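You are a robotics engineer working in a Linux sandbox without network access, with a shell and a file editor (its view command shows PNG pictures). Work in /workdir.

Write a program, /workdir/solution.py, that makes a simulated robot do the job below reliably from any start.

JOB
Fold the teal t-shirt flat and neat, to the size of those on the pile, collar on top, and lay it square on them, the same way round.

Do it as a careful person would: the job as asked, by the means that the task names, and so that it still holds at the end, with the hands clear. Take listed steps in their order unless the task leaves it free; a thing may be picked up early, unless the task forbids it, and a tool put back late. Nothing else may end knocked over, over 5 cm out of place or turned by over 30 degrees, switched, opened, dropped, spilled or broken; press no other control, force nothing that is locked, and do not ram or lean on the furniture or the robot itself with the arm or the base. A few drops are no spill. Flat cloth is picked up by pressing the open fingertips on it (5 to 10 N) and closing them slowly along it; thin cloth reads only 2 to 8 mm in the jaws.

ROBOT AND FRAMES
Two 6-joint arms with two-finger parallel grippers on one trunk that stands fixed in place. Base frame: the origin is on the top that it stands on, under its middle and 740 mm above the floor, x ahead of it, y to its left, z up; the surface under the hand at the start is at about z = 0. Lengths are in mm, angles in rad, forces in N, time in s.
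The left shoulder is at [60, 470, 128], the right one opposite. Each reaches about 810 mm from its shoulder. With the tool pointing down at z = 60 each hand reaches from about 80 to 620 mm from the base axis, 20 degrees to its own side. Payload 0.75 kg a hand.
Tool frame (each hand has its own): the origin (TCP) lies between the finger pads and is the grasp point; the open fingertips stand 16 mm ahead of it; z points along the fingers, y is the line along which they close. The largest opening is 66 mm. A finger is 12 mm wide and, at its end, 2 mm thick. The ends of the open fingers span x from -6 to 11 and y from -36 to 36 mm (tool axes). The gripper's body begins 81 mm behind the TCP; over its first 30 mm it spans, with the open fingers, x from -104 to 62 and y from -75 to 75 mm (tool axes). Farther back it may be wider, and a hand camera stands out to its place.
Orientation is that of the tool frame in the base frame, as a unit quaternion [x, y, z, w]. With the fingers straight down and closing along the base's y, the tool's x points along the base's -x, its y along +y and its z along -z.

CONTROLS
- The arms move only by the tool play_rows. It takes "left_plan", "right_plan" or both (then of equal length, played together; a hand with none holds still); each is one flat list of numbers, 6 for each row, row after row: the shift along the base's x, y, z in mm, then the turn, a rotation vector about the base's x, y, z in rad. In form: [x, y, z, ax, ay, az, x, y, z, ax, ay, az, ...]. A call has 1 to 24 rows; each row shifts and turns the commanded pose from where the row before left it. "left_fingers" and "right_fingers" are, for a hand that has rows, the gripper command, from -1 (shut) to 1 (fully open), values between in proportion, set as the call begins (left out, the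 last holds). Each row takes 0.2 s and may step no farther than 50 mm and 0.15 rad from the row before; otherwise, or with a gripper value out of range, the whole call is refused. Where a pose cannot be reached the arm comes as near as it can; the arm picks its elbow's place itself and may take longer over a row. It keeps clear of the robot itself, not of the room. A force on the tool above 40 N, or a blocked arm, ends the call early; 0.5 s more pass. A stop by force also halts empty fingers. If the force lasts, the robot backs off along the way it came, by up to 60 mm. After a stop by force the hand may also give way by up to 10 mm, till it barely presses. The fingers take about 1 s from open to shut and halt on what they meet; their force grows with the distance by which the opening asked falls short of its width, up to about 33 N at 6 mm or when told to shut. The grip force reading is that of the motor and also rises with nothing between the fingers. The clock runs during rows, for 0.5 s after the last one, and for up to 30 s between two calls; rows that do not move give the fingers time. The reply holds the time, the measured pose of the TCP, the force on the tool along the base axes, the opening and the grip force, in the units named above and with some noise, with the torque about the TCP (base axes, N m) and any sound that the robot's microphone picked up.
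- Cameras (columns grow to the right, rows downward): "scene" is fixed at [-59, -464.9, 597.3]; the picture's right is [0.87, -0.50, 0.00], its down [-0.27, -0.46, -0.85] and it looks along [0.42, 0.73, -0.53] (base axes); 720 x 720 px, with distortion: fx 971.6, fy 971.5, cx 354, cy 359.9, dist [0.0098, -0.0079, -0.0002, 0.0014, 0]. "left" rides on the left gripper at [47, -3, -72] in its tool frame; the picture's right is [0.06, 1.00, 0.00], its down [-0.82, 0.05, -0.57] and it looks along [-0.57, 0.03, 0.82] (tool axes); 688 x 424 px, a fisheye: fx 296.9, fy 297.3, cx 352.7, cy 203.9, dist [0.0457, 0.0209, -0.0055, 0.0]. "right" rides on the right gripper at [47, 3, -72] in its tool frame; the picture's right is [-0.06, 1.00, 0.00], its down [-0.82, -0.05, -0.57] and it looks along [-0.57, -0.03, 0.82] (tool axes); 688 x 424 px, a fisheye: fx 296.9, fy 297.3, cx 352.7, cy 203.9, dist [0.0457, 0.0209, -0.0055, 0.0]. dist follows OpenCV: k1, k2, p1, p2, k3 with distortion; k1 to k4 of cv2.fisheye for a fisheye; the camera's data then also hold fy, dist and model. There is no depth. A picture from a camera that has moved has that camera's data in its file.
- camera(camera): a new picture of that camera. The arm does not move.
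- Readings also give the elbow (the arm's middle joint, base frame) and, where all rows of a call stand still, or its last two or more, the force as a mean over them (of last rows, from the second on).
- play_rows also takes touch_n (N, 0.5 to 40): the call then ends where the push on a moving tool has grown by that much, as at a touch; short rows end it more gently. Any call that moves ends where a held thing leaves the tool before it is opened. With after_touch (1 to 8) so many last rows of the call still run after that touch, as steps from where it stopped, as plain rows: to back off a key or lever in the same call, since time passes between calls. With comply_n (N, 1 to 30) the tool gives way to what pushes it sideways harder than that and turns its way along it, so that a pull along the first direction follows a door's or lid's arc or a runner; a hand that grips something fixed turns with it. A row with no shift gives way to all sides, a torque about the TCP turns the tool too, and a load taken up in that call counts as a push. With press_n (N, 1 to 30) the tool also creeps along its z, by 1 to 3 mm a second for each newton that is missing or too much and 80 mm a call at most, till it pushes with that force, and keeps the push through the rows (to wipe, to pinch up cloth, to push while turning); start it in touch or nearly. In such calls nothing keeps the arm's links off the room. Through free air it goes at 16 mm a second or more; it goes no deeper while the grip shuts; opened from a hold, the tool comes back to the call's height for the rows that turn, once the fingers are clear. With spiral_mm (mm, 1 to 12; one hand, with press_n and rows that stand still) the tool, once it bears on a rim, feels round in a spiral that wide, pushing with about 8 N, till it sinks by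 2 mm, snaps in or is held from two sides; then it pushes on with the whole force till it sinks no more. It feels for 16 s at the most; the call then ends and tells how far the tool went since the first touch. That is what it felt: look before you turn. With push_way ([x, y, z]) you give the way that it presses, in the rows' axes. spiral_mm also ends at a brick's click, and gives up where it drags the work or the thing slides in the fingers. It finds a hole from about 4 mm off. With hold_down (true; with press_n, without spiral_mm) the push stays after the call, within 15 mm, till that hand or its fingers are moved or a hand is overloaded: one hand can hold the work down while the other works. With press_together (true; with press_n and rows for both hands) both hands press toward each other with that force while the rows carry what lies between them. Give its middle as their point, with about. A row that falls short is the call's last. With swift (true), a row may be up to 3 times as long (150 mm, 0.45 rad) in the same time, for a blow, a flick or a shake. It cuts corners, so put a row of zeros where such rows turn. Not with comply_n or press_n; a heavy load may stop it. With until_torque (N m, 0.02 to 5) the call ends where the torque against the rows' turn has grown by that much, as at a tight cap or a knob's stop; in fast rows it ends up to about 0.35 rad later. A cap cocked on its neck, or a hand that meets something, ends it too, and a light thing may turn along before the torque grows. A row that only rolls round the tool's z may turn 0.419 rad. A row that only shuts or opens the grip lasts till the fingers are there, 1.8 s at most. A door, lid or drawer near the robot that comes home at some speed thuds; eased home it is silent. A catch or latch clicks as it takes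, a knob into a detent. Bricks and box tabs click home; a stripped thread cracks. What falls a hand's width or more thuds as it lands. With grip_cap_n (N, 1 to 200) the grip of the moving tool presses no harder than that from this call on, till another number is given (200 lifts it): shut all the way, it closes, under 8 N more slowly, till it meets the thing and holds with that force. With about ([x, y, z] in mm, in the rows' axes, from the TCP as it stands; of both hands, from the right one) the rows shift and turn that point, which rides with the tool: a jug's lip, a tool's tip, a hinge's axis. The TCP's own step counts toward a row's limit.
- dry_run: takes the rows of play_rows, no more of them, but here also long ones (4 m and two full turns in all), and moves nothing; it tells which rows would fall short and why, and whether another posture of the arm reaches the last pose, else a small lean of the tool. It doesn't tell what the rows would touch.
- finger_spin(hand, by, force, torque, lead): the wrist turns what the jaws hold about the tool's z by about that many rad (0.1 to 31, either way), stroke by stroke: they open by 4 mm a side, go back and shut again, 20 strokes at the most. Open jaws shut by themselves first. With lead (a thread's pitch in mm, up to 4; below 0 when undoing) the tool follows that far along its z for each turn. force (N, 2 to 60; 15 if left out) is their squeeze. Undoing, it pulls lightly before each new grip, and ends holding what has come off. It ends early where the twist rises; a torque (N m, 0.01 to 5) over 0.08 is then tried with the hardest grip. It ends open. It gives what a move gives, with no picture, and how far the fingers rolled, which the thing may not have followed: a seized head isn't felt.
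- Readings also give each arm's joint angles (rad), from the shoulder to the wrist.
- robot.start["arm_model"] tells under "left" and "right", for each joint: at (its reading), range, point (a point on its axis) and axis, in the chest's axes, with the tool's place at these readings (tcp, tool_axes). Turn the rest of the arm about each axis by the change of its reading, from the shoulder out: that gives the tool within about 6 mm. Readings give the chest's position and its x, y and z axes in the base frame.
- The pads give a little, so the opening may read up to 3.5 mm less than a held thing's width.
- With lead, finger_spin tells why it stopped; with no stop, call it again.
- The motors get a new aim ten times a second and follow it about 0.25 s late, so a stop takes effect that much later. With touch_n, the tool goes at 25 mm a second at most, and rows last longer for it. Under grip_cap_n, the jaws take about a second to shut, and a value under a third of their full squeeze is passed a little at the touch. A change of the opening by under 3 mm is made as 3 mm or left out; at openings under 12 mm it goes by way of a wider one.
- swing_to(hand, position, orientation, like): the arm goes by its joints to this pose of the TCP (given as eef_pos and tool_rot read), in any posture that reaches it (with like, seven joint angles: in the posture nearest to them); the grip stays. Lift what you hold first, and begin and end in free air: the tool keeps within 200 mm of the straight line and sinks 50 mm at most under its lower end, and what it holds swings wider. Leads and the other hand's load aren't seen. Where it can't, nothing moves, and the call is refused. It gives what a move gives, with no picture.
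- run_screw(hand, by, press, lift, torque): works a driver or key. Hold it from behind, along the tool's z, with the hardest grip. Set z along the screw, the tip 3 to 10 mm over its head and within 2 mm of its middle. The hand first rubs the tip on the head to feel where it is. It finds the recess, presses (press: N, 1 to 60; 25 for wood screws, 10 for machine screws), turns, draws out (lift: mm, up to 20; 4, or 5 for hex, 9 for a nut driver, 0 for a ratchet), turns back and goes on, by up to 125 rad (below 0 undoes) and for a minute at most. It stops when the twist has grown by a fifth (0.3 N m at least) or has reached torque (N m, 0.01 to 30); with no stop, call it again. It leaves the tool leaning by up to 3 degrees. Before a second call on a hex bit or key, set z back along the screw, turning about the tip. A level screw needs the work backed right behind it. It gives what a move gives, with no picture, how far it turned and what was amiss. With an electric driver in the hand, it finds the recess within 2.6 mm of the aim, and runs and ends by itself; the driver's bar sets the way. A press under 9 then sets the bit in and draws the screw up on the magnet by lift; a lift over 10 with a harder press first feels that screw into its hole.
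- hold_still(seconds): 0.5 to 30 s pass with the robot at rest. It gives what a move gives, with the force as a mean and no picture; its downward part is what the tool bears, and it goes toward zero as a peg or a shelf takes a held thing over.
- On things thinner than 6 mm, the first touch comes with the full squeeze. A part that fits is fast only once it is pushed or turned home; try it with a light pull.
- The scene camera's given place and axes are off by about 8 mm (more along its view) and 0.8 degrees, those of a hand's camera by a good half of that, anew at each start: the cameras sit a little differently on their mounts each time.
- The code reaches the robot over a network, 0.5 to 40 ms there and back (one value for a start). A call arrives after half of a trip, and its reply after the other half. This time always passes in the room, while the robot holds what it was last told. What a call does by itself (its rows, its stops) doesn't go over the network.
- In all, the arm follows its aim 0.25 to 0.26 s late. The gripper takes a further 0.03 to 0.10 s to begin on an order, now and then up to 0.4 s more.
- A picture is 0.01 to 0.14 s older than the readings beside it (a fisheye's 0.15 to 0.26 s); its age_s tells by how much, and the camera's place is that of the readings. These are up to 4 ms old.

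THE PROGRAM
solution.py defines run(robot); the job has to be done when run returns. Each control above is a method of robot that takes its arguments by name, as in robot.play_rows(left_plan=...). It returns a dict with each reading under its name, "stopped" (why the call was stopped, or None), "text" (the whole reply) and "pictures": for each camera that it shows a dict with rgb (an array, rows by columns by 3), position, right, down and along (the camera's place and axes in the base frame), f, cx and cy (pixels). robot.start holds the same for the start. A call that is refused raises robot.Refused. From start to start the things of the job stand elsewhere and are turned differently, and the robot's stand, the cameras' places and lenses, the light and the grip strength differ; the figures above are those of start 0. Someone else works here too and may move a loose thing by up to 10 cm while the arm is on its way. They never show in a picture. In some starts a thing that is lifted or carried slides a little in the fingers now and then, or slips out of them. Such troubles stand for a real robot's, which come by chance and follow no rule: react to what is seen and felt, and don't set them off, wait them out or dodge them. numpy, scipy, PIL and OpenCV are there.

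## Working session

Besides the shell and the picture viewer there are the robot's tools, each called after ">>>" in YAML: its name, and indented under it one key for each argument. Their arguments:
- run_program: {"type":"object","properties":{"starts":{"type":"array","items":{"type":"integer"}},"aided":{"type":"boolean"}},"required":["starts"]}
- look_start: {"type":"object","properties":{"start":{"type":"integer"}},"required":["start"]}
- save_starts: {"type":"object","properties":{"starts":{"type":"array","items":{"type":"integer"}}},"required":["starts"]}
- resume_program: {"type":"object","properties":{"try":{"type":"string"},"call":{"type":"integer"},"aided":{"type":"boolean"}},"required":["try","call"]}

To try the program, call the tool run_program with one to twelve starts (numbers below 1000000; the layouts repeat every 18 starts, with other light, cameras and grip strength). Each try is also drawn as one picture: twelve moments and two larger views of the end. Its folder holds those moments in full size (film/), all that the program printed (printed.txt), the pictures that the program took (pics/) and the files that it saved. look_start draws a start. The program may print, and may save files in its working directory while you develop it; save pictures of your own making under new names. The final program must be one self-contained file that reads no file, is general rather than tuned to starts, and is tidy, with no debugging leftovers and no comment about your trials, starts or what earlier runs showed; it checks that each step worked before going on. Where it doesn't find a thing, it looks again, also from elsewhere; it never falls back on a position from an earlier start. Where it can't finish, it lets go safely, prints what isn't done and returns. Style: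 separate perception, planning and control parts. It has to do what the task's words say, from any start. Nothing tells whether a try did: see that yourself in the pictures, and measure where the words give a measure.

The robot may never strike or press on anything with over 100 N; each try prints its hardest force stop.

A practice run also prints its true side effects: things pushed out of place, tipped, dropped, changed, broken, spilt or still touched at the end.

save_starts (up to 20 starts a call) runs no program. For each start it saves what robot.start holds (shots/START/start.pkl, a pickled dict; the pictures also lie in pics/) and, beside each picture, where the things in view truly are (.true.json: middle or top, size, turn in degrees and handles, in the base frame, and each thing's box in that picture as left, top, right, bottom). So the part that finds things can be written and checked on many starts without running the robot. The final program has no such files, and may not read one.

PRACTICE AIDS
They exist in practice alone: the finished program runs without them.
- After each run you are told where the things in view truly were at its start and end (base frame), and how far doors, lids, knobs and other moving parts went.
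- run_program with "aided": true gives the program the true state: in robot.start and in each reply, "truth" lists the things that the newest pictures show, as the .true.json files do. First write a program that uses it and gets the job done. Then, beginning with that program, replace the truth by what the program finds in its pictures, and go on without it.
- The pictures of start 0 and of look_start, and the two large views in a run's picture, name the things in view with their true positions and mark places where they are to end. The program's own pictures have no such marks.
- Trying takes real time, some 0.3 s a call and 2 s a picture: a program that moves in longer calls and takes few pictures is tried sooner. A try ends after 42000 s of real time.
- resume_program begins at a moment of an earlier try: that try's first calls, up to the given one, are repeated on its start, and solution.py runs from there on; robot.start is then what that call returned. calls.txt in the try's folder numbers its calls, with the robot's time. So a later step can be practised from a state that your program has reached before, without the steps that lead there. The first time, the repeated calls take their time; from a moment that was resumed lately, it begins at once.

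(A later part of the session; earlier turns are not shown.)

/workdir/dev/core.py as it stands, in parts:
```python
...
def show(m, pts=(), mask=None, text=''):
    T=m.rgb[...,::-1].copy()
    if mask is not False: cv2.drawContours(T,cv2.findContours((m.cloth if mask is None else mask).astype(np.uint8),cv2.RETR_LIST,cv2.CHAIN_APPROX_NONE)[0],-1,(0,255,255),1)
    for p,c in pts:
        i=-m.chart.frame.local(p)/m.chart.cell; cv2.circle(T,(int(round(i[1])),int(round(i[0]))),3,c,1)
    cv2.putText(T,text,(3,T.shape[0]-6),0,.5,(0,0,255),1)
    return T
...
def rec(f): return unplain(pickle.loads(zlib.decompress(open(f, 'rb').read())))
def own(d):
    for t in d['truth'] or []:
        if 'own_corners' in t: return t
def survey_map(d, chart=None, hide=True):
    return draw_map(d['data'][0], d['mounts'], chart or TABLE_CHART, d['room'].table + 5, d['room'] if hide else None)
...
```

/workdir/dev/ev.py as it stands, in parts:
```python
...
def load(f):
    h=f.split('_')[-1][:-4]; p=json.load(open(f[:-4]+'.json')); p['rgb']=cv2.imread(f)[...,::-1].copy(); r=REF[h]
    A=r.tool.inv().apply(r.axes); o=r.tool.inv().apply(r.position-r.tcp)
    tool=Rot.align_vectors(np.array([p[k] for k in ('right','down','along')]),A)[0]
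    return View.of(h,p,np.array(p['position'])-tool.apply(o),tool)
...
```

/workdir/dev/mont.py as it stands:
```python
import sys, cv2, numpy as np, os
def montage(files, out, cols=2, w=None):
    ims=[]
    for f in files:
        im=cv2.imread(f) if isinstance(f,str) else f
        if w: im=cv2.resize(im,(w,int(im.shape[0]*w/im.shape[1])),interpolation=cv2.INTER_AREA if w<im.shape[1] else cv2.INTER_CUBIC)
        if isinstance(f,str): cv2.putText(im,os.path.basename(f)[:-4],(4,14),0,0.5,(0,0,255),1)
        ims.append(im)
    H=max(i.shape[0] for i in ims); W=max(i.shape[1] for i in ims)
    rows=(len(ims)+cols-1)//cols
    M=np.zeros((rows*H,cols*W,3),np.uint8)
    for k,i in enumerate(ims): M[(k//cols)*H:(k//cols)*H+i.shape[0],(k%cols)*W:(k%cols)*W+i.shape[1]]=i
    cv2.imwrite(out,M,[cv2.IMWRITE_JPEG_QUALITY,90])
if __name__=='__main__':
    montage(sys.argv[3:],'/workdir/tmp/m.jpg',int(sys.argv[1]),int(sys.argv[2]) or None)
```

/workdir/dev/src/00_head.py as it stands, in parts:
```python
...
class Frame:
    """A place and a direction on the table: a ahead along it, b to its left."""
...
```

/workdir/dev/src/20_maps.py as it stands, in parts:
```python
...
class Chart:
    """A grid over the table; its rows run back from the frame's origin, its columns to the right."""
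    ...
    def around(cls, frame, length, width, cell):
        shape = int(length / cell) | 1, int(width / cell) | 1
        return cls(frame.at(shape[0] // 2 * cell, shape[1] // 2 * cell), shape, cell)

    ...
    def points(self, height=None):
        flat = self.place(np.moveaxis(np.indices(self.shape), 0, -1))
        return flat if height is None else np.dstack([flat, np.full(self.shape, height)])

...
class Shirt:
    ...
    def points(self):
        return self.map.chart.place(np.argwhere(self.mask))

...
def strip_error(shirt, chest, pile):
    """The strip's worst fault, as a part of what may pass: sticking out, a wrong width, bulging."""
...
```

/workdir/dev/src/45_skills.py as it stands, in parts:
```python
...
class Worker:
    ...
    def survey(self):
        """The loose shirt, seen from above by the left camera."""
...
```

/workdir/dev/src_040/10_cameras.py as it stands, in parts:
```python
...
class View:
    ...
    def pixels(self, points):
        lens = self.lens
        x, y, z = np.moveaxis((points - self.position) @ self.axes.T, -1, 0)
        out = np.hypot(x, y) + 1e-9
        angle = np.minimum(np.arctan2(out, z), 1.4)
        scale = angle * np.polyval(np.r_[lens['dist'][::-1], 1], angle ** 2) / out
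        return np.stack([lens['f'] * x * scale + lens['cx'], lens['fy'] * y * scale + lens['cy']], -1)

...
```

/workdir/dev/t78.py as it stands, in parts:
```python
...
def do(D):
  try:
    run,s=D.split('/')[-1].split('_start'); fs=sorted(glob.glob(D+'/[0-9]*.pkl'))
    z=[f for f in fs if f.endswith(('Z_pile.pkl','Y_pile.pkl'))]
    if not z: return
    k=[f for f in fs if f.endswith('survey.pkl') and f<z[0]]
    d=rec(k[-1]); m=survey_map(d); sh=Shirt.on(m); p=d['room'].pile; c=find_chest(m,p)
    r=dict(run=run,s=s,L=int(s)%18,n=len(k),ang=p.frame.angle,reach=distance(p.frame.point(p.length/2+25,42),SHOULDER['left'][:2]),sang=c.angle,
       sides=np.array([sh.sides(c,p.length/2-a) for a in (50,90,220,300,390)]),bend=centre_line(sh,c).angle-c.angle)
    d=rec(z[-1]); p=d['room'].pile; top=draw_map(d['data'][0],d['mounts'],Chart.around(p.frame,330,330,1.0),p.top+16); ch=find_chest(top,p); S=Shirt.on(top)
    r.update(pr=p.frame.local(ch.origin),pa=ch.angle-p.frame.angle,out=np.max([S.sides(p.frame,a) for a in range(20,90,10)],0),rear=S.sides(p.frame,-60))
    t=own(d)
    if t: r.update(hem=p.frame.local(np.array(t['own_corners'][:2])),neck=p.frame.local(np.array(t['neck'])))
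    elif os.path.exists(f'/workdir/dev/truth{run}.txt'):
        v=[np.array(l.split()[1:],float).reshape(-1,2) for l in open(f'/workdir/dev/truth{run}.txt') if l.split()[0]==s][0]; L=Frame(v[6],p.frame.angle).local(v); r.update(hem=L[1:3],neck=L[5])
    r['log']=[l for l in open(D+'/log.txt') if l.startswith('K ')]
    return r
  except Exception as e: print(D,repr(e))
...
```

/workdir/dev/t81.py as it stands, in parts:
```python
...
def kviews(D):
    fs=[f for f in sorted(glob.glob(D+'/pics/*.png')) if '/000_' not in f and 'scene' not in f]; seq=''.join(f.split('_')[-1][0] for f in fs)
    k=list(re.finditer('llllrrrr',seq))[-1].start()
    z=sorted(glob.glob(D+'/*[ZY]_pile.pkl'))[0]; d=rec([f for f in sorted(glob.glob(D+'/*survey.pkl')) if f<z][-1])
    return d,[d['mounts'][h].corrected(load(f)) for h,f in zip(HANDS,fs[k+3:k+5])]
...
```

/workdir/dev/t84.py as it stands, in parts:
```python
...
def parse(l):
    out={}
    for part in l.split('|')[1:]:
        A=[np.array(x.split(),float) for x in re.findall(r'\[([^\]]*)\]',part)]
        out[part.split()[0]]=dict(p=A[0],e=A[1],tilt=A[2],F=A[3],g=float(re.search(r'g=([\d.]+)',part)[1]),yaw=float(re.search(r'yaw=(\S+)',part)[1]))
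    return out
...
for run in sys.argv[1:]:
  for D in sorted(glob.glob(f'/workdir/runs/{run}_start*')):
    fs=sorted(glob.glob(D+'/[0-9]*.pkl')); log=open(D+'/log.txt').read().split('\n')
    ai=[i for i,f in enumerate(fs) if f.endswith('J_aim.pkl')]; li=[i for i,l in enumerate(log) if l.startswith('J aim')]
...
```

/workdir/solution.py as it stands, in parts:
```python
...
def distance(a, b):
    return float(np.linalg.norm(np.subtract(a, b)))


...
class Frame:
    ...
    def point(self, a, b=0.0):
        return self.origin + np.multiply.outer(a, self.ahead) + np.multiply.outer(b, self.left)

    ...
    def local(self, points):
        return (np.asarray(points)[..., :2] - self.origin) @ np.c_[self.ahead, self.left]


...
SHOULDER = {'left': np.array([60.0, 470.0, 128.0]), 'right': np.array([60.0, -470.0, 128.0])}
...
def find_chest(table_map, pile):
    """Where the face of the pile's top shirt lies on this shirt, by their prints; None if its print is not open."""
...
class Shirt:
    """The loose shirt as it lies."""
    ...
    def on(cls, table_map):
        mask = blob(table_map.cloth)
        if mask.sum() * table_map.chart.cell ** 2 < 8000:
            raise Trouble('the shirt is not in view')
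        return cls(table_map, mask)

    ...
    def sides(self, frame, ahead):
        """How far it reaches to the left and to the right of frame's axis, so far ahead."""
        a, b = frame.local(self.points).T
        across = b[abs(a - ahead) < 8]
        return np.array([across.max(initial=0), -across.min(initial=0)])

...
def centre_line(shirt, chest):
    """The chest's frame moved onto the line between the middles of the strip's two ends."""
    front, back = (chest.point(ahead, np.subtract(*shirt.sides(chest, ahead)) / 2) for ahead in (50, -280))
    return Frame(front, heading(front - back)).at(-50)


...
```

View /workdir/tmp/m.jpg

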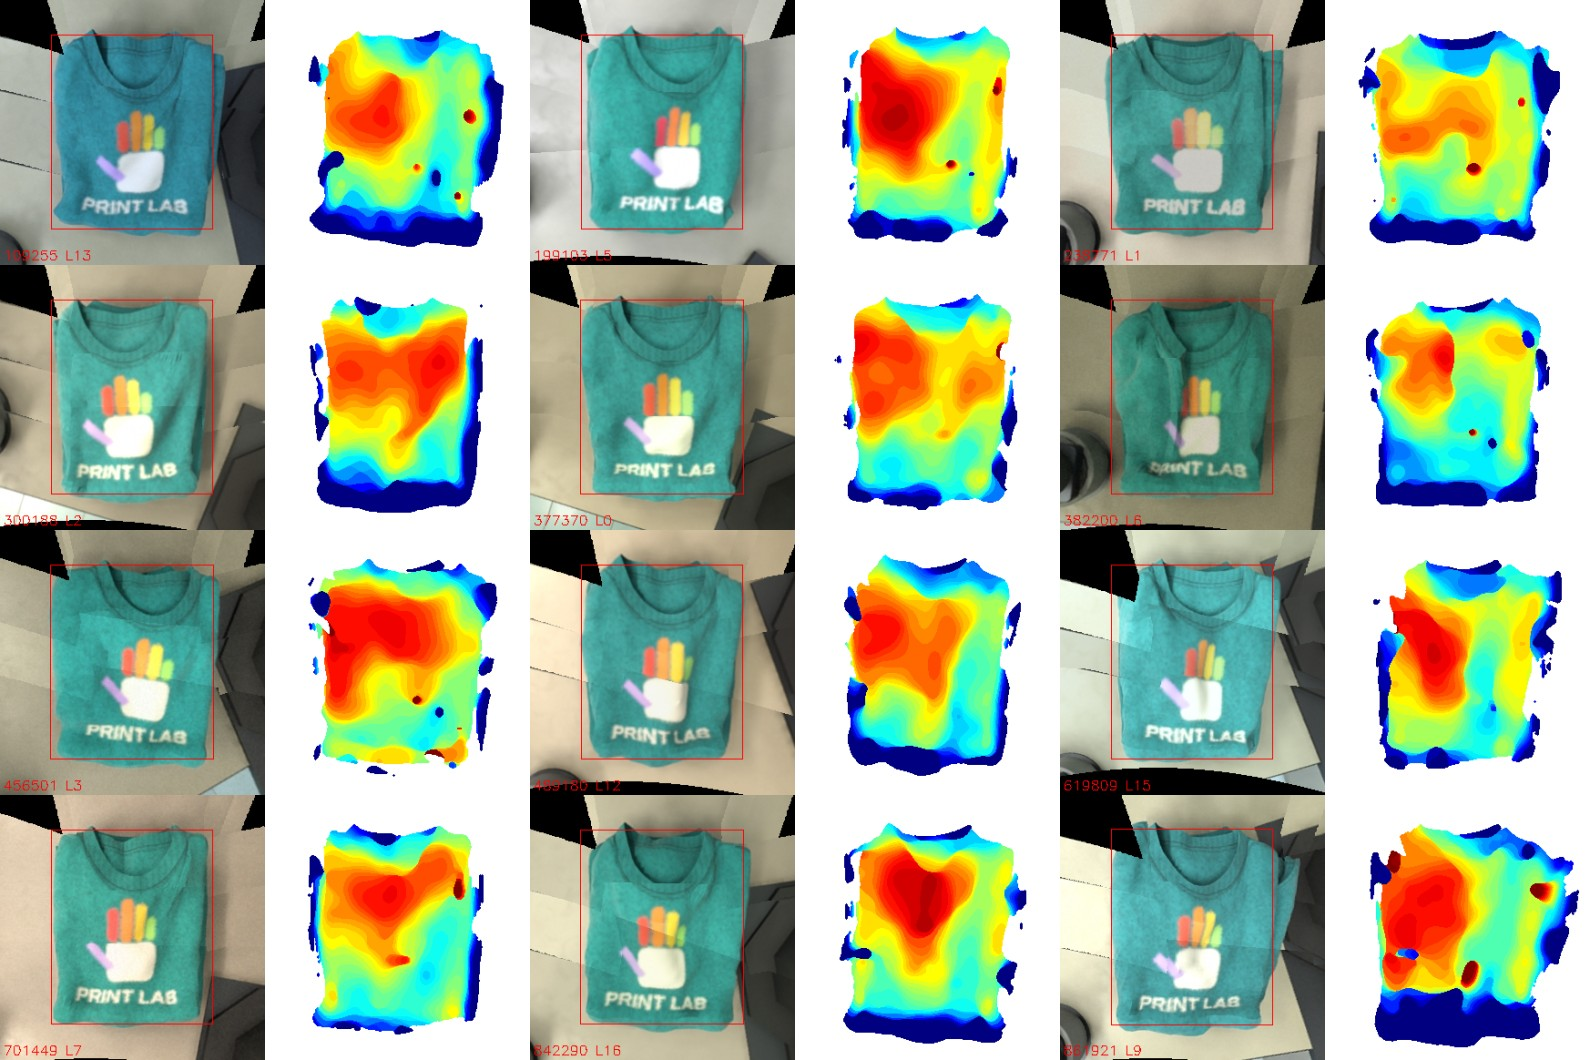

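```bash
cd /workdir/dev; cmp ../solution.py clean_040.py; grep -h "^K \(shut\|at\)" ../runs/041_start861921/log.txt | cut -c1-220 | head -9; cat > t88.py <<'E'
exec(open('core.py').read())
import re
def parse(l):
    out={}
    for part in l.split('|')[1:]:
        A=[np.array(x.split(),float) for x in re.findall(r'\[([^\]]*)\]',part)]
        out[part.split()[0]]=dict(p=A[0],e=A[1],tilt=A[2],F=A[3],g=float(re.search(r'g=([\d.]+)',part)[1]),yaw=float(re.search(r'yaw=(\S+)',part)[1]))
    return out
rows=[]
for run in sys.argv[1:]:
  for D in sorted(glob.glob(f'/workdir/runs/{run}_start*')):
    try:
        fs=sorted(glob.glob(D+'/[0-9]*.pkl')); z=[f for f in fs if f.endswith('Z_pile.pkl')][0]; k=[f for f in fs if f.endswith('survey.pkl') and f<z][-1]
        L=[l for l in open(D+'/log.txt') if l.startswith('K ')]; L=L[max(i for i,l in enumerate(L) if l.startswith('K aim')):]; sh={}
        for l in L:
            if l.startswith('K shut'): sh.update(parse(l))
        at=[parse(l) for l in L if l.startswith('K at')]
        d=rec(k); m=survey_map(d); S=Shirt.on(m); p=d['room'].pile; c=find_chest(m,p); cl=centre_line(S,c); h0=cl.local(np.array(own(d)['own_corners']))
        e=rec(z); h1=p.frame.local(np.array(own(e)['own_corners'])); sd=np.array([S.sides(c,p.length/2-a) for a in (50,220,390)]); mid=S.sides(cl,-111)
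        tl,tr=(cl.local(sh[h]['p']+sh[h]['e']) for h in 'lr')
        rows.append(dict(run=run,s=D.split('start')[1],hL=h1[0,1],hR=h1[1,1],dL=h1[0,1]-h0[0,1],dR=h0[1,1]-h1[1,1],h0L=h0[0,1],h0R=h0[1,1],a0L=h0[0,0],a0R=h0[1,0],Lm=sd[1,0],Rm=sd[1,1],Lh=sd[2,0],Rh=sd[2,1],W=sd[1].sum(),insL=mid[0]-tl[1],insR=mid[1]+tr[1],
          gl=sh['l']['g'],gr=sh['r']['g'],gl2=at[2]['l']['g'],gr2=at[2]['r']['g'],gl5=at[5]['l']['g'],gr5=at[5]['r']['g'],ang=p.frame.angle,turn=p.frame.angle-cl.angle,obl=tl[0]-tr[0],
          reach=distance(p.frame.point(p.length/2+25,42),SHOULDER['left'][:2]),lean=at[3]['l']['tilt']@p.frame.left,rt1=np.linalg.norm(at[1]['r']['tilt']),rl1=at[1]['r']['tilt']@cl.left,
          dz=(at[3]['l']['p']+at[3]['l']['e']-at[3]['r']['p']-at[3]['r']['e'])[2]))
    except Exception as e: print(D[-16:],repr(e))
pickle.dump(rows,open('/workdir/tmp/k.pkl','wb')); print(len(rows))
g=lambda k:np.array([r[k] for r in rows])
for x in list(rows[0])[2:]:
    print(f"{x:6} {g(x).mean():6.1f} {g(x).std():5.1f}",*[f"{y} r{np.corrcoef(g(x),g(y))[0,1]:5.2f} k{np.polyfit(g(x),g(y),1)[0]:6.2f}" for y in ('hR','dR','dL')])
for r in sorted(rows,key=lambda r:r['hR'])[:8]: print(r['run'],r['s'],int(r['s'])%18,*[f'{k}{r[k]:.0f}' for k in 'hR h0R hL h0L Rm Rh insR lean dz'.split()],*[f'{r[k]}' for k in 'gr gr2 gr5'.split()])
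E
python3 t88.py 016 017 018 019 032 037 039 041
```

```text
K shut t=294.1 w=1866 | l [313 129   1] e=[ 2.7 -7.   7.9] yaw=-85 tilt=[  5 -43] g=6.7 F=[-1  2 11] | r [320  48   1] e=[1.5 2.9 2.4] yaw=-85 tilt=[0 7] g=5.5 F=[-4 -7 10]
K at t=295.2 w=1894 | l [316 122  34] e=[ 0.3  4.1 -3.1] yaw=-85 tilt=[  3 -41] g=6.5 F=[ 0 -2 -5] | r [321  51  28] e=[ 0.1  1.1 12.8] yaw=-85 tilt=[-1  6] g=5.5 F=[ -5 -10  -1]
K at t=298.8 w=1976 | l [413 136 264] e=[-2.8 -1.7  1.4] yaw=-85 tilt=[  4 -44] g=6.5 F=[-3  1 -3] | r [419  59 258] e=[-1.2  2.9 -6.5] yaw=-84 tilt=[39 19] g=5.2 F=[ 5 12  3]
K at t=302.9 w=2077 | l [ 233 -230  291] e=[ 1.3  1.3 -1.4] yaw=-108 tilt=[  3 -65] g=6.5 F=[-4 10 -4] | r [ 209 -304  286] e=[ 2.4 -1.2  4.9] yaw=-109 tilt=[-13   4] g=5.2 F=[3 3 2]
K at t=304.4 w=2115 | l [ 226 -228  264] e=[ 1.  -1.8 -1.5] yaw=-109 tilt=[ 10 -58] g=6.5 F=[-2  9 -3] | r [ 202 -302  259] e=[-0.7 -3.3  1.6] yaw=-108 tilt=[-22  12] g=5.2 F=[0 0 3]
K at t=306.1 w=2181 | l [ 183 -214  224] e=[ 0.5 -0.7 -5.3] yaw=-108 tilt=[ -5 -49] g=6.3 F=[-3  8 -2] | r [ 159 -288  219] e=[ 2.  -0.2 -2.4] yaw=-108 tilt=[-30   4] g=5.2 F=[ 1 -1  2]
K at t=308.0 w=2271 | l [  96 -197  164] e=[ 2.4 -0.2 -6.5] yaw=-108 tilt=[-13 -41] g=6.3 F=[  3 -13   1] | r [  72 -271  158] e=[ 0.3  0.9 -1.4] yaw=-108 tilt=[-39  -4] g=5.2 F=[1 0 2]
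K at t=309.7 w=2354 | l [  45 -181  104] e=[-0.8  1.4 -1.8] yaw=-108 tilt=[-14 -41] g=6.3 F=[  0 -12  -2] | r [  21 -255   99] e=[-0.  -0.8 -0.2] yaw=-108 tilt=[-47  -4] g=5.2 F=[0 0 2]
K at t=311.5 w=2435 | l [  96 -197  164] e=[-3.5  1.4  0.5] yaw=-108 tilt=[-14 -43] g=6.3 F=[-2 10 -2] | r [  72 -271  158] e=[-3.4  0.3 -3.4] yaw=-108 tilt=[-40  -5] g=5.2 F=[ 1  1 -4]
s/018_start92820 IndexError('list index out of range')
/032_start158587 IndexError('list index out of range')
/037_start228590 IndexError('list index out of range')
/037_start334595 IndexError('list index out of range')
/037_start481722 IndexError('list index out of range')
s/037_start78465 IndexError('list index out of range')
/039_start101066 IndexError('list index out of range')
89
hL       35.2  17.9 hR r 0.26 k  0.33 dR r-0.24 k -0.26 dL r 0.79 k  0.74
hR      -46.9  22.8 hR r 1.00 k  1.00 dR r-0.90 k -0.76 dL r 0.34 k  0.25
dL       25.5  16.7 hR r 0.34 k  0.46 dR r-0.24 k -0.28 dL r 1.00 k  1.00
dR       32.0  19.3 hR r-0.90 k -1.06 dR r 1.00 k  1.00 dL r-0.24 k -0.21
h0L       9.7  11.2 hR r-0.09 k -0.17 dR r-0.03 k -0.05 dL r-0.22 k -0.33
h0R     -15.0  10.0 hR r 0.54 k  1.23 dR r-0.12 k -0.23 dL r 0.31 k  0.51
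a0L    -317.4   7.1 hR r-0.27 k -0.86 dR r 0.32 k  0.88 dL r-0.15 k -0.35
a0R    -315.4   6.4 hR r 0.01 k  0.02 dR r-0.10 k -0.30 dL r-0.16 k -0.41
Lm       88.3   8.6 hR r-0.27 k -0.72 dR r 0.17 k  0.39 dL r-0.35 k -0.68
Rm       74.6   6.2 hR r-0.41 k -1.52 dR r 0.27 k  0.85 dL r-0.09 k -0.24
Lh       86.6   9.6 hR r-0.10 k -0.24 dR r-0.01 k -0.01 dL r-0.15 k -0.25
Rh       72.9   8.0 hR r-0.44 k -1.24 dR r 0.35 k  0.84 dL r-0.15 k -0.31
W       162.9   9.4 hR r-0.52 k -1.26 dR r 0.34 k  0.69 dL r-0.38 k -0.67
insL     48.0   5.9 hR r-0.25 k -0.98 dR r 0.09 k  0.29 dL r-0.37 k -1.04
insR     41.0   5.2 hR r-0.28 k -1.23 dR r 0.14 k  0.52 dL r-0.34 k -1.09
gl        6.8   0.6 hR r 0.11 k  4.38 dR r-0.12 k -4.35 dL r-0.08 k -2.38
gr        6.6   0.6 hR r 0.27 k  9.73 dR r-0.35 k-10.54 dL r 0.03 k  0.79
gl2       6.5   0.5 hR r 0.08 k  3.74 dR r-0.08 k -3.13 dL r-0.15 k -5.05
gr2       6.1   0.6 hR r 0.15 k  6.27 dR r-0.25 k -8.72 dL r 0.02 k  0.74
gl5       6.4   0.5 hR r 0.13 k  6.38 dR r-0.14 k -5.59 dL r-0.13 k -4.37
gr5       6.0   0.6 hR r 0.14 k  4.86 dR r-0.21 k -6.14 dL r 0.03 k  0.84
ang       3.9  18.5 hR r 0.12 k  0.14 dR r-0.09 k -0.09 dL r 0.42 k  0.38
turn     -1.1  18.2 hR r 0.12 k  0.15 dR r-0.10 k -0.10 dL r 0.41 k  0.38
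obl      -1.3   2.7 hR r-0.13 k -1.06 dR r 0.17 k  1.24 dL r-0.26 k -1.58
reach   668.4  59.7 hR r-0.10 k -0.04 dR r 0.05 k  0.02 dL r-0.41 k -0.11
lean    -47.4   5.1 hR r 0.03 k  0.12 dR r 0.00 k  0.02 dL r 0.35 k  1.12
rt1      40.5   4.1 hR r 0.06 k  0.34 dR r-0.04 k -0.19 dL r 0.12 k  0.51
rl1      18.3   5.2 hR r 0.03 k  0.15 dR r-0.07 k -0.26 dL r-0.17 k -0.55
dz        3.1   3.6 hR r-0.04 k -0.25 dR r 0.04 k  0.21 dL r-0.10 k -0.47
041 861921 9 hR-117 h0R-22 hL10 h0L2 Rm75 Rh80 insR44 lean-52 dz2 5.5 5.2 5.2
016 264785 5 hR-97 h0R-29 hL13 h0L5 Rm88 Rh91 insR49 lean-44 dz10 7.0 6.8 6.5
016 848331 9 hR-91 h0R-31 hL47 h0L12 Rm79 Rh74 insR41 lean-53 dz4 5.4 5.1 5.1
017 171346 4 hR-91 h0R-19 hL18 h0L3 Rm83 Rh81 insR43 lean-45 dz4 6.2 6.0 6.0
016 244109 11 hR-87 h0R-11 hL41 h0L19 Rm78 Rh80 insR40 lean-51 dz5 6.2 5.9 5.7
017 100253 11 hR-85 h0R-30 hL24 h0L3 Rm80 Rh82 insR45 lean-52 dz9 6.4 6.0 5.3
039 573033 3 hR-83 h0R-33 hL8 h0L-11 Rm93 Rh93 insR38 lean-41 dz7 6.5 6.2 6.1
016 281544 6 hR-82 h0R-12 hL36 h0L18 Rm79 Rh77 insR41 lean-42 dz-2 5.8 5.7 5.6
```

```bash
cd /workdir/dev; cat e19.py; cat e22.py; python3 - <<'E'
import pickle,numpy as np
rows=pickle.load(open('/workdir/tmp/k.pkl','rb'))
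for run in sorted({r['run'] for r in rows}):
    Q=[r for r in rows if r['run']==run]
    print(run,len(Q),*[f"{k} {np.mean([r[k] for r in Q]):.0f}+-{np.std([r[k] for r in Q]):.0f}" for k in 'dL dR h0L h0R insL insR W'.split()],[round(r['dL']+r['dR']) for r in Q])
E
```

```text
MOST_STEPS = 11
ORDER = [0, 1, 3, 4, 5, 6, 7, 9, 12, 13, 15, 16]
class Job19(LoggedJob):
    def check_stack(self):
        W = self.worker; W.stage = 'Z'; W.legs = 0
        pile = self.room.pile; self.errors = []
        for n in range(3):
            top_map = W.look_at_pile(pile, pile.top + FOLDED_HEIGHT)
            o = find_overhang(top_map, pile)
            b = pile.frame.local(Shirt.on(top_map).points)[:, 1]
            self.errors.append((round(b.max()), round(b.min()))); log('overhang', o)
            if not o or n == 2: break
            W.push(plan_squaring(self.room, *o))
        self.missing = None
def run(robot):
    global FLARE, strip_error
    W = Logged(robot); W.scenes = 'K3 Z2'
    k = 0
    if W.own():
        n = LAYOUT[min(LAYOUT, key=lambda q: distance(q, W.own()['centre'][:2]))]
        k = ORDER.index(n) if n in ORDER else 0
    FLARE = (4, 10, 10)[k % 3]
    job = Job19(W); job.errors = None
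    if k % 3 == 1:
        f = strip_error
        strip_error = lambda *a: f(*a) + 99 * (job.history.count('fold') == 1)
    log('variant', FLARE, k % 3)
    job.run()
    print(FLARE, ''.join(STAGES[d] for d in job.history), job.errors)

MOST_STEPS = 11
ORDER = [0, 1, 3, 4, 5, 6, 7, 9, 12, 13, 15, 16]
class Job22(LoggedJob):
    def top(self):
        W = self.worker; W.scene(); t = W.own()
        return t and round(t['top_z'] - self.room.table)
    def work_on_shirt(self):
        W = self.worker
        W.stage = dict(stretch='B', flatten='J', fold='K').get(self.history[-1], 'A')
        if self.history[-1] == 'fold' and self.crease:
            W.stage = 'C'; shirt = W.survey(); chest = find_chest(shirt.map, self.room.pile); h = W.own()['top_z'] - self.room.table
            pats = plan_creasing(self.room, shirt, chest)
            W.pat(pats, 64); self.out += ['strip', len(pats), round(h), self.top()]
        super().work_on_shirt()
    def check_stack(self):
        W = self.worker; W.stage = 'Z'; W.legs = 0
        pile = self.room.pile; self.out += ['stack', self.top()]
        chest = find_chest(W.look_at_pile(pile, pile.top + FOLDED_HEIGHT), pile)
        W.stage = 'Y'; pats = plan_smoothing(self.room, chest)
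        W.pat(pats, 46); self.out += [self.top()]
        W.look_at_pile(pile, pile.top + FOLDED_HEIGHT); self.out += [self.top(), len(pats)]
        self.missing = None
def run(robot):
    global FLARE
    W = Logged(robot); W.scenes = 'K3'
    k = 1
    if W.own():
        n = LAYOUT[min(LAYOUT, key=lambda q: distance(q, W.own()['centre'][:2]))]
        k = ORDER.index(n) if n in ORDER else 0
    FLARE = (10, 10, 6)[k % 3]
    job = Job22(W); job.out = []; job.crease = k % 3 > 0
    log('variant', FLARE, k % 3)
    job.run()
    print(FLARE, ''.join(STAGES[d] for d in job.history), *job.out)
016 12 dL 26+-14 dR 48+-19 h0L 20+-10 h0R -21+-9 insL 49+-3 insR 42+-3 W 174+-5 [68, 97, 77, 88, 61, 56, 58, 96, 55, 57, 96, 71]
017 12 dL 25+-12 dR 35+-19 h0L 6+-5 h0R -17+-6 insL 49+-6 insR 39+-5 W 167+-4 [76, 87, 21, 53, 47, 21, 66, 69, 64, 85, 45, 89]
018 11 dL 37+-22 dR 22+-17 h0L 4+-11 h0R -4+-6 insL 42+-5 insR 37+-4 W 151+-8 [32, 22, 51, 70, 76, 52, 60, 51, 86, 74, 72]
019 12 dL 29+-18 dR 34+-16 h0L 5+-9 h0R -12+-12 insL 49+-6 insR 41+-5 W 160+-9 [44, 54, 55, 53, 63, 98, 90, 68, 41, 58, 76, 65]
032 11 dL 26+-18 dR 30+-15 h0L 2+-9 h0R -13+-6 insL 46+-5 insR 39+-6 W 158+-8 [66, 39, 60, 101, 51, 57, -4, 75, 78, 32, 60]
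037 8 dL 22+-10 dR 32+-15 h0L 13+-7 h0R -16+-4 insL 51+-5 insR 43+-4 W 166+-4 [51, 37, 66, 33, 68, 61, 46, 67]
039 11 dL 24+-11 dR 25+-14 h0L 14+-12 h0R -22+-10 insL 51+-4 insR 45+-5 W 166+-6 [66, 42, 30, 30, 53, 58, 69, 48, 34, 35, 70]
041 12 dL 14+-13 dR 29+-24 h0L 14+-11 h0R -14+-11 insL 48+-6 insR 42+-4 W 161+-6 [35, 52, 64, 58, 67, 12, 0, 36, 58, 11, 21, 102]
```

```bash
cd /workdir/dev; cat > t89.py <<'E'
import pickle,numpy as np
np.set_printoptions(suppress=True,precision=2,linewidth=170)
rows=pickle.load(open('/workdir/tmp/k.pkl','rb'))
for r in rows: r['cre']=1.*(r['run']>='037'); r['open']=r['dL']+r['dR']; r['side']=(r['dR']-r['dL'])/2; r['dins']=r['insL']-r['insR']; r['ap']=r['W']-r['insL']-r['insR']; r['dg']=r['gl']-r['gr']; r['sg']=r['gl']+r['gr']; r['loph']=(r['Lh']-r['Rh'])/2; r['h0m']=(r['h0L']+r['h0R'])/2; r['da']=r['a0L']-r['a0R']
g=lambda k:np.array([r[k] for r in rows]); cen=lambda k:g(k)-g(k).mean()
def fit(y,X):
    A=np.array([cen(x) for x in X.split()]).T; k=np.linalg.lstsq(A,cen(y),rcond=None)[0]; res=cen(y)-A@k; e=res.std()*np.sqrt(np.diag(np.linalg.inv(A.T@A)))
    print(y,*[f'{x} {a:.2f}({b:.2f})' for x,a,b in zip(X.split(),k,e)],'sd',cen(y).std().round(1),'->',res.std().round(1))
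fit('dR','W insR gr Rh cre reach dz obl'); fit('hR','W insR gr h0R cre reach obl'); fit('dL','W insL gl Lh cre reach obl'); fit('open','W ap sg cre reach'); fit('side','W dins dg loph h0m reach obl dz da')
for a,b in ((4,5.7),(5.7,6.1),(6.1,6.5),(6.5,7),(7,9)):
    k=(g('gr')>=a)&(g('gr')<b); j=(g('gl')>=a)&(g('gl')<b); print(a,b,k.sum(),g('dR')[k].mean().round(),np.sort(g('dR')[k]).round()[-6:],'|',j.sum(),g('dL')[j].mean().round(),np.sort(g('dL')[j]).round()[-6:])
E
python3 t89.py; grep -c "^K shut" ../runs/0{19,32,39,41}_start*/log.txt | grep -v ":1$"
```

```text
dR W 0.95(0.27) insR -0.78(0.55) gr -10.18(2.62) Rh 0.55(0.21) cre -4.50(3.77) reach -0.02(0.03) dz 0.60(0.48) obl 1.01(0.71) sd 19.3 -> 15.4
hR W -0.99(0.30) insR 0.80(0.58) gr 10.54(2.69) h0R 0.99(0.21) cre 5.58(3.98) reach 0.00(0.03) obl -1.41(0.74) sd 22.8 -> 16.1
dL W -0.52(0.22) insL -0.16(0.33) gl -3.45(2.50) Lh -0.02(0.17) cre -7.22(3.09) reach -0.12(0.02) obl -0.86(0.54) sd 16.7 -> 12.8
open W -0.06(0.22) ap 0.75(0.32) sg -5.50(1.97) cre -11.20(4.53) reach -0.12(0.03) sd 22.3 -> 18.7
side W 0.85(0.14) dins -0.40(0.26) dg 7.39(1.81) loph -0.45(0.19) h0m 0.32(0.21) reach 0.07(0.02) obl 0.47(0.49) dz 0.54(0.33) da 0.03(0.15) sd 14.2 -> 10.4
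4 5.7 8 50.0 [43. 50. 53. 56. 60. 95.] | 1 42.0 [42.]
5.7 6.1 8 36.0 [25. 34. 38. 39. 48. 70.] | 1 45.0 [45.]
6.1 6.5 18 38.0 [46. 55. 55. 67. 72. 76.] | 12 28.0 [38. 38. 45. 46. 46. 46.]
6.5 7 34 27.0 [46. 49. 49. 49. 50. 51.] | 46 24.0 [48. 49. 51. 53. 64. 69.]
7 9 21 26.0 [37. 39. 41. 42. 42. 68.] | 29 25.0 [38. 40. 41. 45. 49. 64.]
../runs/032_start158587/log.txt:0
../runs/039_start425135/log.txt:2
```

```bash
cd /workdir/dev; cat > t90.py <<'E'
exec(open('t89.py').read().split("fit('dR'")[0]); import re,glob
exec("def parse"+open('t88.py').read().split("def parse")[1].split("rows=[]")[0])
for r in rows:
    L=[l for l in open(f"/workdir/runs/{r['run']}_start{r['s']}/log.txt") if l.startswith('K ')]; L=L[max(i for i,l in enumerate(L) if l.startswith('K aim')):]
    p=parse([l for l in L if l.startswith('K pressed')][0]); s=parse([l for l in L if l.startswith('K shut')][0]); t=[float(re.search(r't=([\d.]+)',l)[1]) for l in L[:3]]
    a,b=p['r'],s['r']; r.update(g0=b['g'],sx=(b['e']-a['e'])[0],sy=(b['e']-a['e'])[1],sz=(b['e']-a['e'])[2],z=b['e'][2],Fx=b['F'][0],Fy=b['F'][1],Fz=b['F'][2],pFz=a['F'][2],pFy=a['F'][1],ty=b['tilt'][1],tx=b['tilt'][0],px=b['p'][0],py=b['p'][1],t1=t[1]-t[0],t2=t[2]-t[1],lsx=(s['l']['e']-p['l']['e'])[0],lFz=s['l']['F'][2])
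for x in 'sx sy sz z Fx Fy Fz pFz pFy ty tx px py t1 t2 lsx lFz gl Rm Lm W insR h0R cre obl'.split():
    print(f"{x:5} {g(x).mean():6.1f} {g(x).std():5.1f}",*[f"{y} r{np.corrcoef(g(x),g(y))[0,1]:5.2f} k{np.polyfit(g(x),g(y),1)[0]:6.2f}" for y in ('g0','dR')])
for r in sorted(rows,key=lambda r:r['g0'])[:10]: print(r['run'],int(r['s'])%18,*[f'{k} {r[k]:.1f}' for k in 'g0 dR sx z Fy Fz ty Rm Lm insR'.split()])
E
python3 t90.py
```

```text
sx       2.7   1.9 g0 r 0.10 k  0.03 dR r-0.34 k -3.51
sy       0.4   1.4 g0 r-0.08 k -0.04 dR r 0.24 k  3.35
sz      -0.3   0.3 g0 r 0.34 k  0.62 dR r-0.00 k -0.12
z        3.0   1.4 g0 r 0.10 k  0.04 dR r-0.24 k -3.37
Fx       0.9   2.1 g0 r 0.12 k  0.04 dR r-0.17 k -1.61
Fy       1.0   3.7 g0 r 0.07 k  0.01 dR r-0.12 k -0.64
Fz      10.9   0.8 g0 r-0.20 k -0.16 dR r 0.02 k  0.40
pFz     10.1   2.4 g0 r 0.03 k  0.01 dR r 0.04 k  0.30
pFy      4.0   3.3 g0 r-0.14 k -0.03 dR r-0.07 k -0.40
ty       5.6   1.4 g0 r 0.08 k  0.04 dR r-0.07 k -0.89
tx       0.3   0.5 g0 r-0.14 k -0.20 dR r-0.02 k -0.73
px     316.7   6.9 g0 r 0.10 k  0.01 dR r-0.13 k -0.38
py      46.6   3.5 g0 r 0.06 k  0.01 dR r-0.16 k -0.86
t1       4.1   0.2 g0 r-0.01 k -0.04 dR r-0.17 k-20.72
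t2       4.3   1.6 g0 r-0.01 k -0.01 dR r-0.15 k -1.88
lsx      0.5   1.3 g0 r 0.12 k  0.06 dR r-0.23 k -3.39
lFz     10.6   0.8 g0 r-0.03 k -0.02 dR r-0.07 k -1.66
gl       6.8   0.6 g0 r 0.45 k  0.52 dR r-0.12 k -4.35
Rm      74.6   6.2 g0 r-0.00 k -0.00 dR r 0.27 k  0.85
Lm      88.3   8.6 g0 r 0.06 k  0.00 dR r 0.17 k  0.39
W      162.9   9.4 g0 r 0.05 k  0.00 dR r 0.34 k  0.69
insR    41.0   5.2 g0 r 0.08 k  0.01 dR r 0.14 k  0.52
h0R    -15.0  10.0 g0 r-0.05 k -0.00 dR r-0.12 k -0.23
cre      0.3   0.5 g0 r 0.06 k  0.08 dR r-0.14 k -5.66
obl     -1.3   2.7 g0 r-0.00 k -0.00 dR r 0.17 k  1.24
019 15 g0 5.2 dR 56.0 sx 2.4 z 1.6 Fy 7.0 Fz 12.0 ty 6.0 Rm 66.9 Lm 96.1 insR 44.5
019 0 g0 5.2 dR 53.1 sx 5.5 z 3.4 Fy -6.0 Fz 12.0 ty 4.0 Rm 82.0 Lm 81.2 insR 39.8
018 8 g0 5.3 dR 43.1 sx 1.9 z 4.9 Fy 1.0 Fz 12.0 ty 4.0 Rm 75.2 Lm 93.2 insR 46.0
016 9 g0 5.4 dR 60.4 sx 1.2 z 2.3 Fy 0.0 Fz 12.0 ty 5.0 Rm 79.3 Lm 91.2 insR 41.3
032 4 g0 5.5 dR 11.5 sx 4.1 z 4.0 Fy 4.0 Fz 13.0 ty 5.0 Rm 75.3 Lm 77.7 insR 37.2
041 9 g0 5.5 dR 94.6 sx -0.3 z 2.4 Fy -7.0 Fz 10.0 ty 7.0 Rm 75.5 Lm 87.8 insR 43.7
017 3 g0 5.6 dR 50.3 sx 0.9 z 2.9 Fy 3.0 Fz 10.0 ty 7.0 Rm 80.0 Lm 91.9 insR 36.0
039 2 g0 5.6 dR 31.1 sx -0.9 z 1.5 Fy 6.0 Fz 11.0 ty 7.0 Rm 79.0 Lm 85.7 insR 45.6
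016 6 g0 5.8 dR 70.1 sx 0.1 z 2.9 Fy 2.0 Fz 11.0 ty 5.0 Rm 78.8 Lm 91.4 insR 41.1
032 6 g0 5.8 dR 23.8 sx 3.8 z 2.1 Fy -8.0 Fz 10.0 ty 7.0 Rm 82.3 Lm 83.4 insR 40.3
```

```bash
cd /workdir/dev; cat > t91.py <<'E'
exec(open('core.py').read())
ims=[]
for s in sys.argv[1:]:
    for n in ('mid1','low1'):
        d=rec(glob.glob(f'/workdir/runs/041_start{s}/*K_{n}.pkl')[0])
        for v in d['data'][0]:
            im=v.rgb[...,::-1].copy(); p=d['room'].pile; t=np.linspace(-1,1,15)
            rim=np.concatenate([p.frame.point(p.length/2*t,q*p.width/2) for q in (-1,1)]+[p.frame.point(p.length/2,p.width/2*t)])
            for u in v.pixels(np.c_[rim,np.full(len(rim),p.top+10)]): cv2.circle(im,tuple(u.astype(int)),2,(0,0,255),-1)
            cv2.putText(im,f'{s} {n} {v.hand}',(10,30),0,.9,(0,0,255),2); ims.append(im)
montage(ims,'/workdir/tmp/m.jpg',4,400)
E
python3 t91.py 861921 199103 300188 456501 377370
```

```text
(no output)
```

View /workdir/tmp/m.jpg

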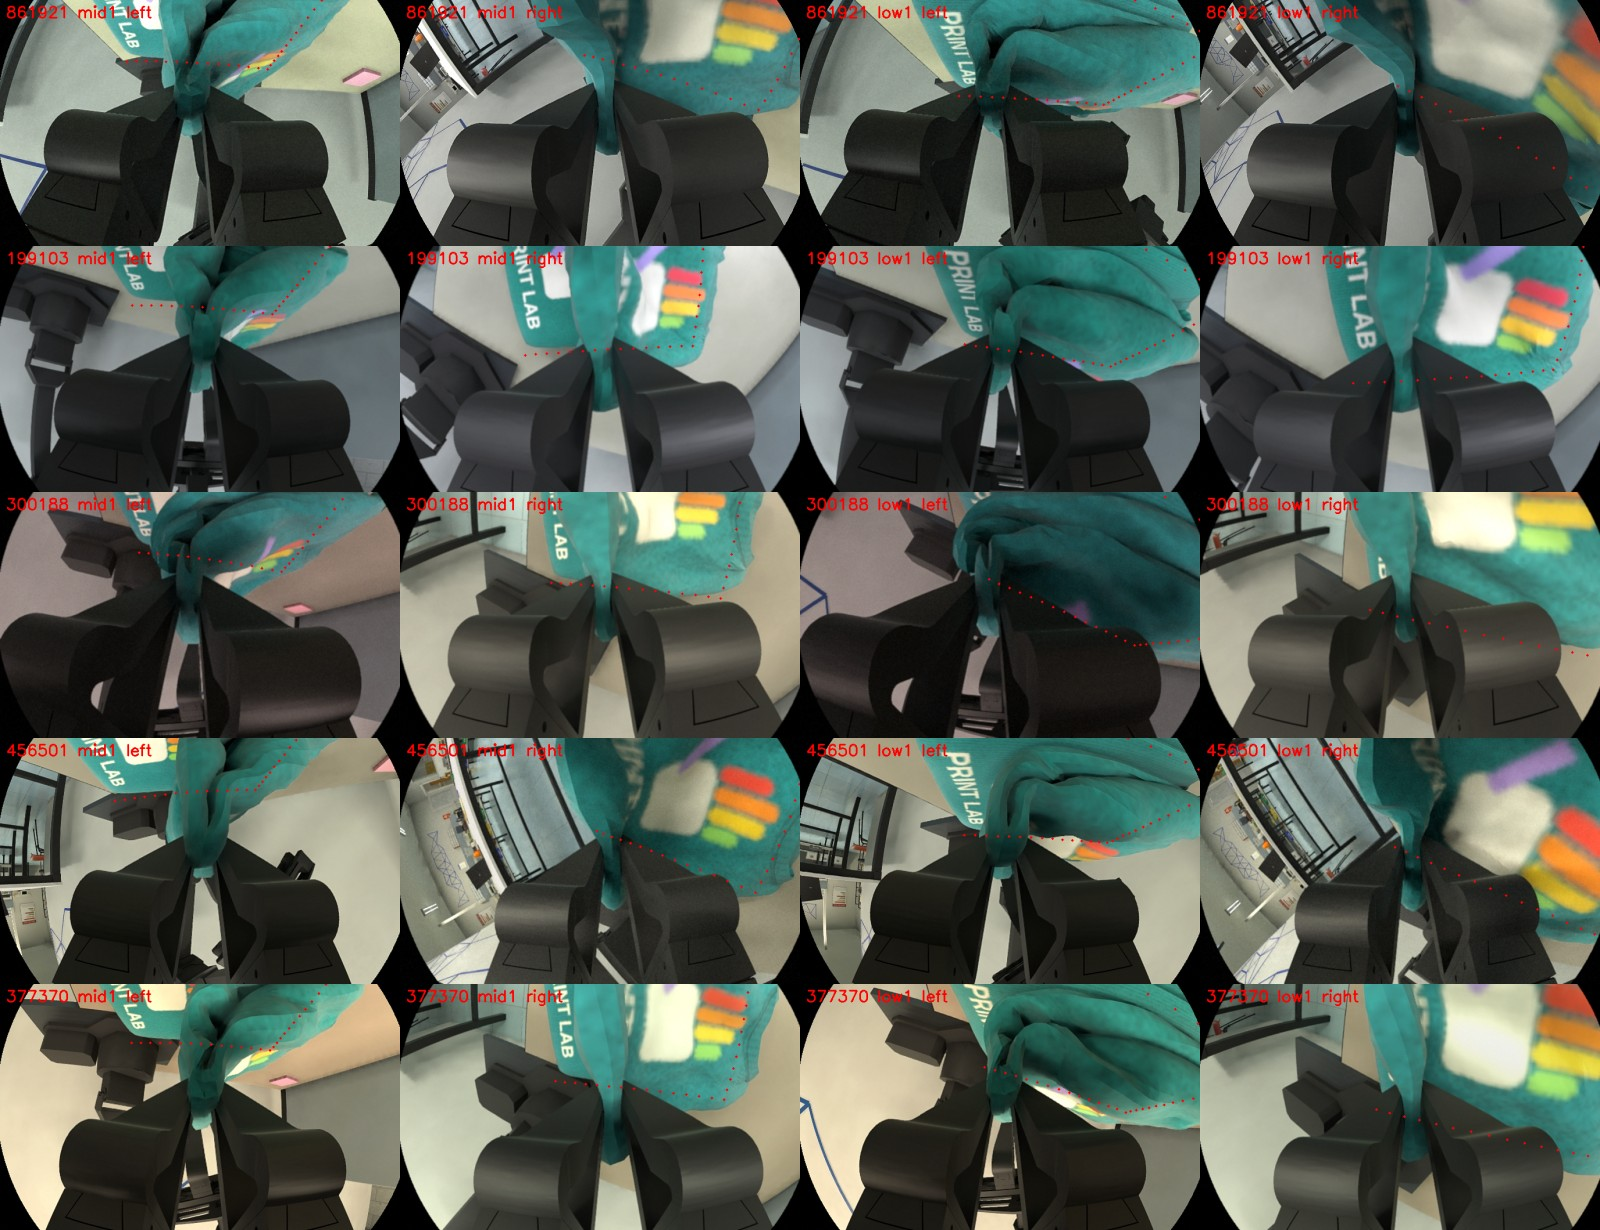

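```bash
cd /workdir/dev; cat > t92.py <<'E'
exec(open('core.py').read())
ims=[]
for D in sys.argv[1:]:
    for f in sorted(glob.glob(f'/workdir/runs/{D}/*survey.pkl'))[2:]:
        d=rec(f); m=survey_map(d); s=Shirt.on(m); p=d['room'].pile; c=find_chest(m,p)
        if c: print(D,f[-16:],f'err {strip_error(s,c,p):.2f}',str([s.sides(c,p.length/2-a).round().astype(int).tolist() for a in (50,130,220,300,390)]).replace(', ',','))
        ims.append(show(survey_map(d,Chart.around(Frame(s.points.mean(0),0.),500,420,1.25)),[],False,D[-6:]+f[-13:-10]))
montage(ims,'/workdir/tmp/m.jpg',5,310)
E
python3 t92.py 041_start382200 041_start300188 041_start861921
```

```text
041_start382200 007_J_survey.pkl err 13.14 [[187,155],[187,189],[164,154],[164,151],[163,146]]
041_start382200 009_C_survey.pkl err 1.29 [[63,71],[70,84],[74,72],[77,69],[65,73]]
041_start382200 011_C_survey.pkl err 0.44 [[91,65],[92,68],[93,65],[90,67],[79,74]]
041_start382200 013_K_survey.pkl err 0.41 [[89,67],[92,69],[93,68],[89,69],[79,74]]
041_start300188 007_J_survey.pkl err 13.16 [[188,165],[197,218],[164,155],[167,151],[167,146]]
041_start300188 009_C_survey.pkl err 0.98 [[66,78],[72,109],[74,74],[79,71],[84,72]]
041_start300188 011_K_survey.pkl err 0.86 [[64,84],[74,109],[83,69],[92,60],[100,56]]
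041_start861921 007_J_survey.pkl err 13.44 [[167,169],[213,228],[163,160],[163,157],[162,155]]
041_start861921 009_C_survey.pkl err 0.37 [[81,69],[87,74],[89,72],[88,72],[85,73]]
041_start861921 011_K_survey.pkl err 0.40 [[82,69],[87,76],[88,75],[85,76],[83,80]]
```

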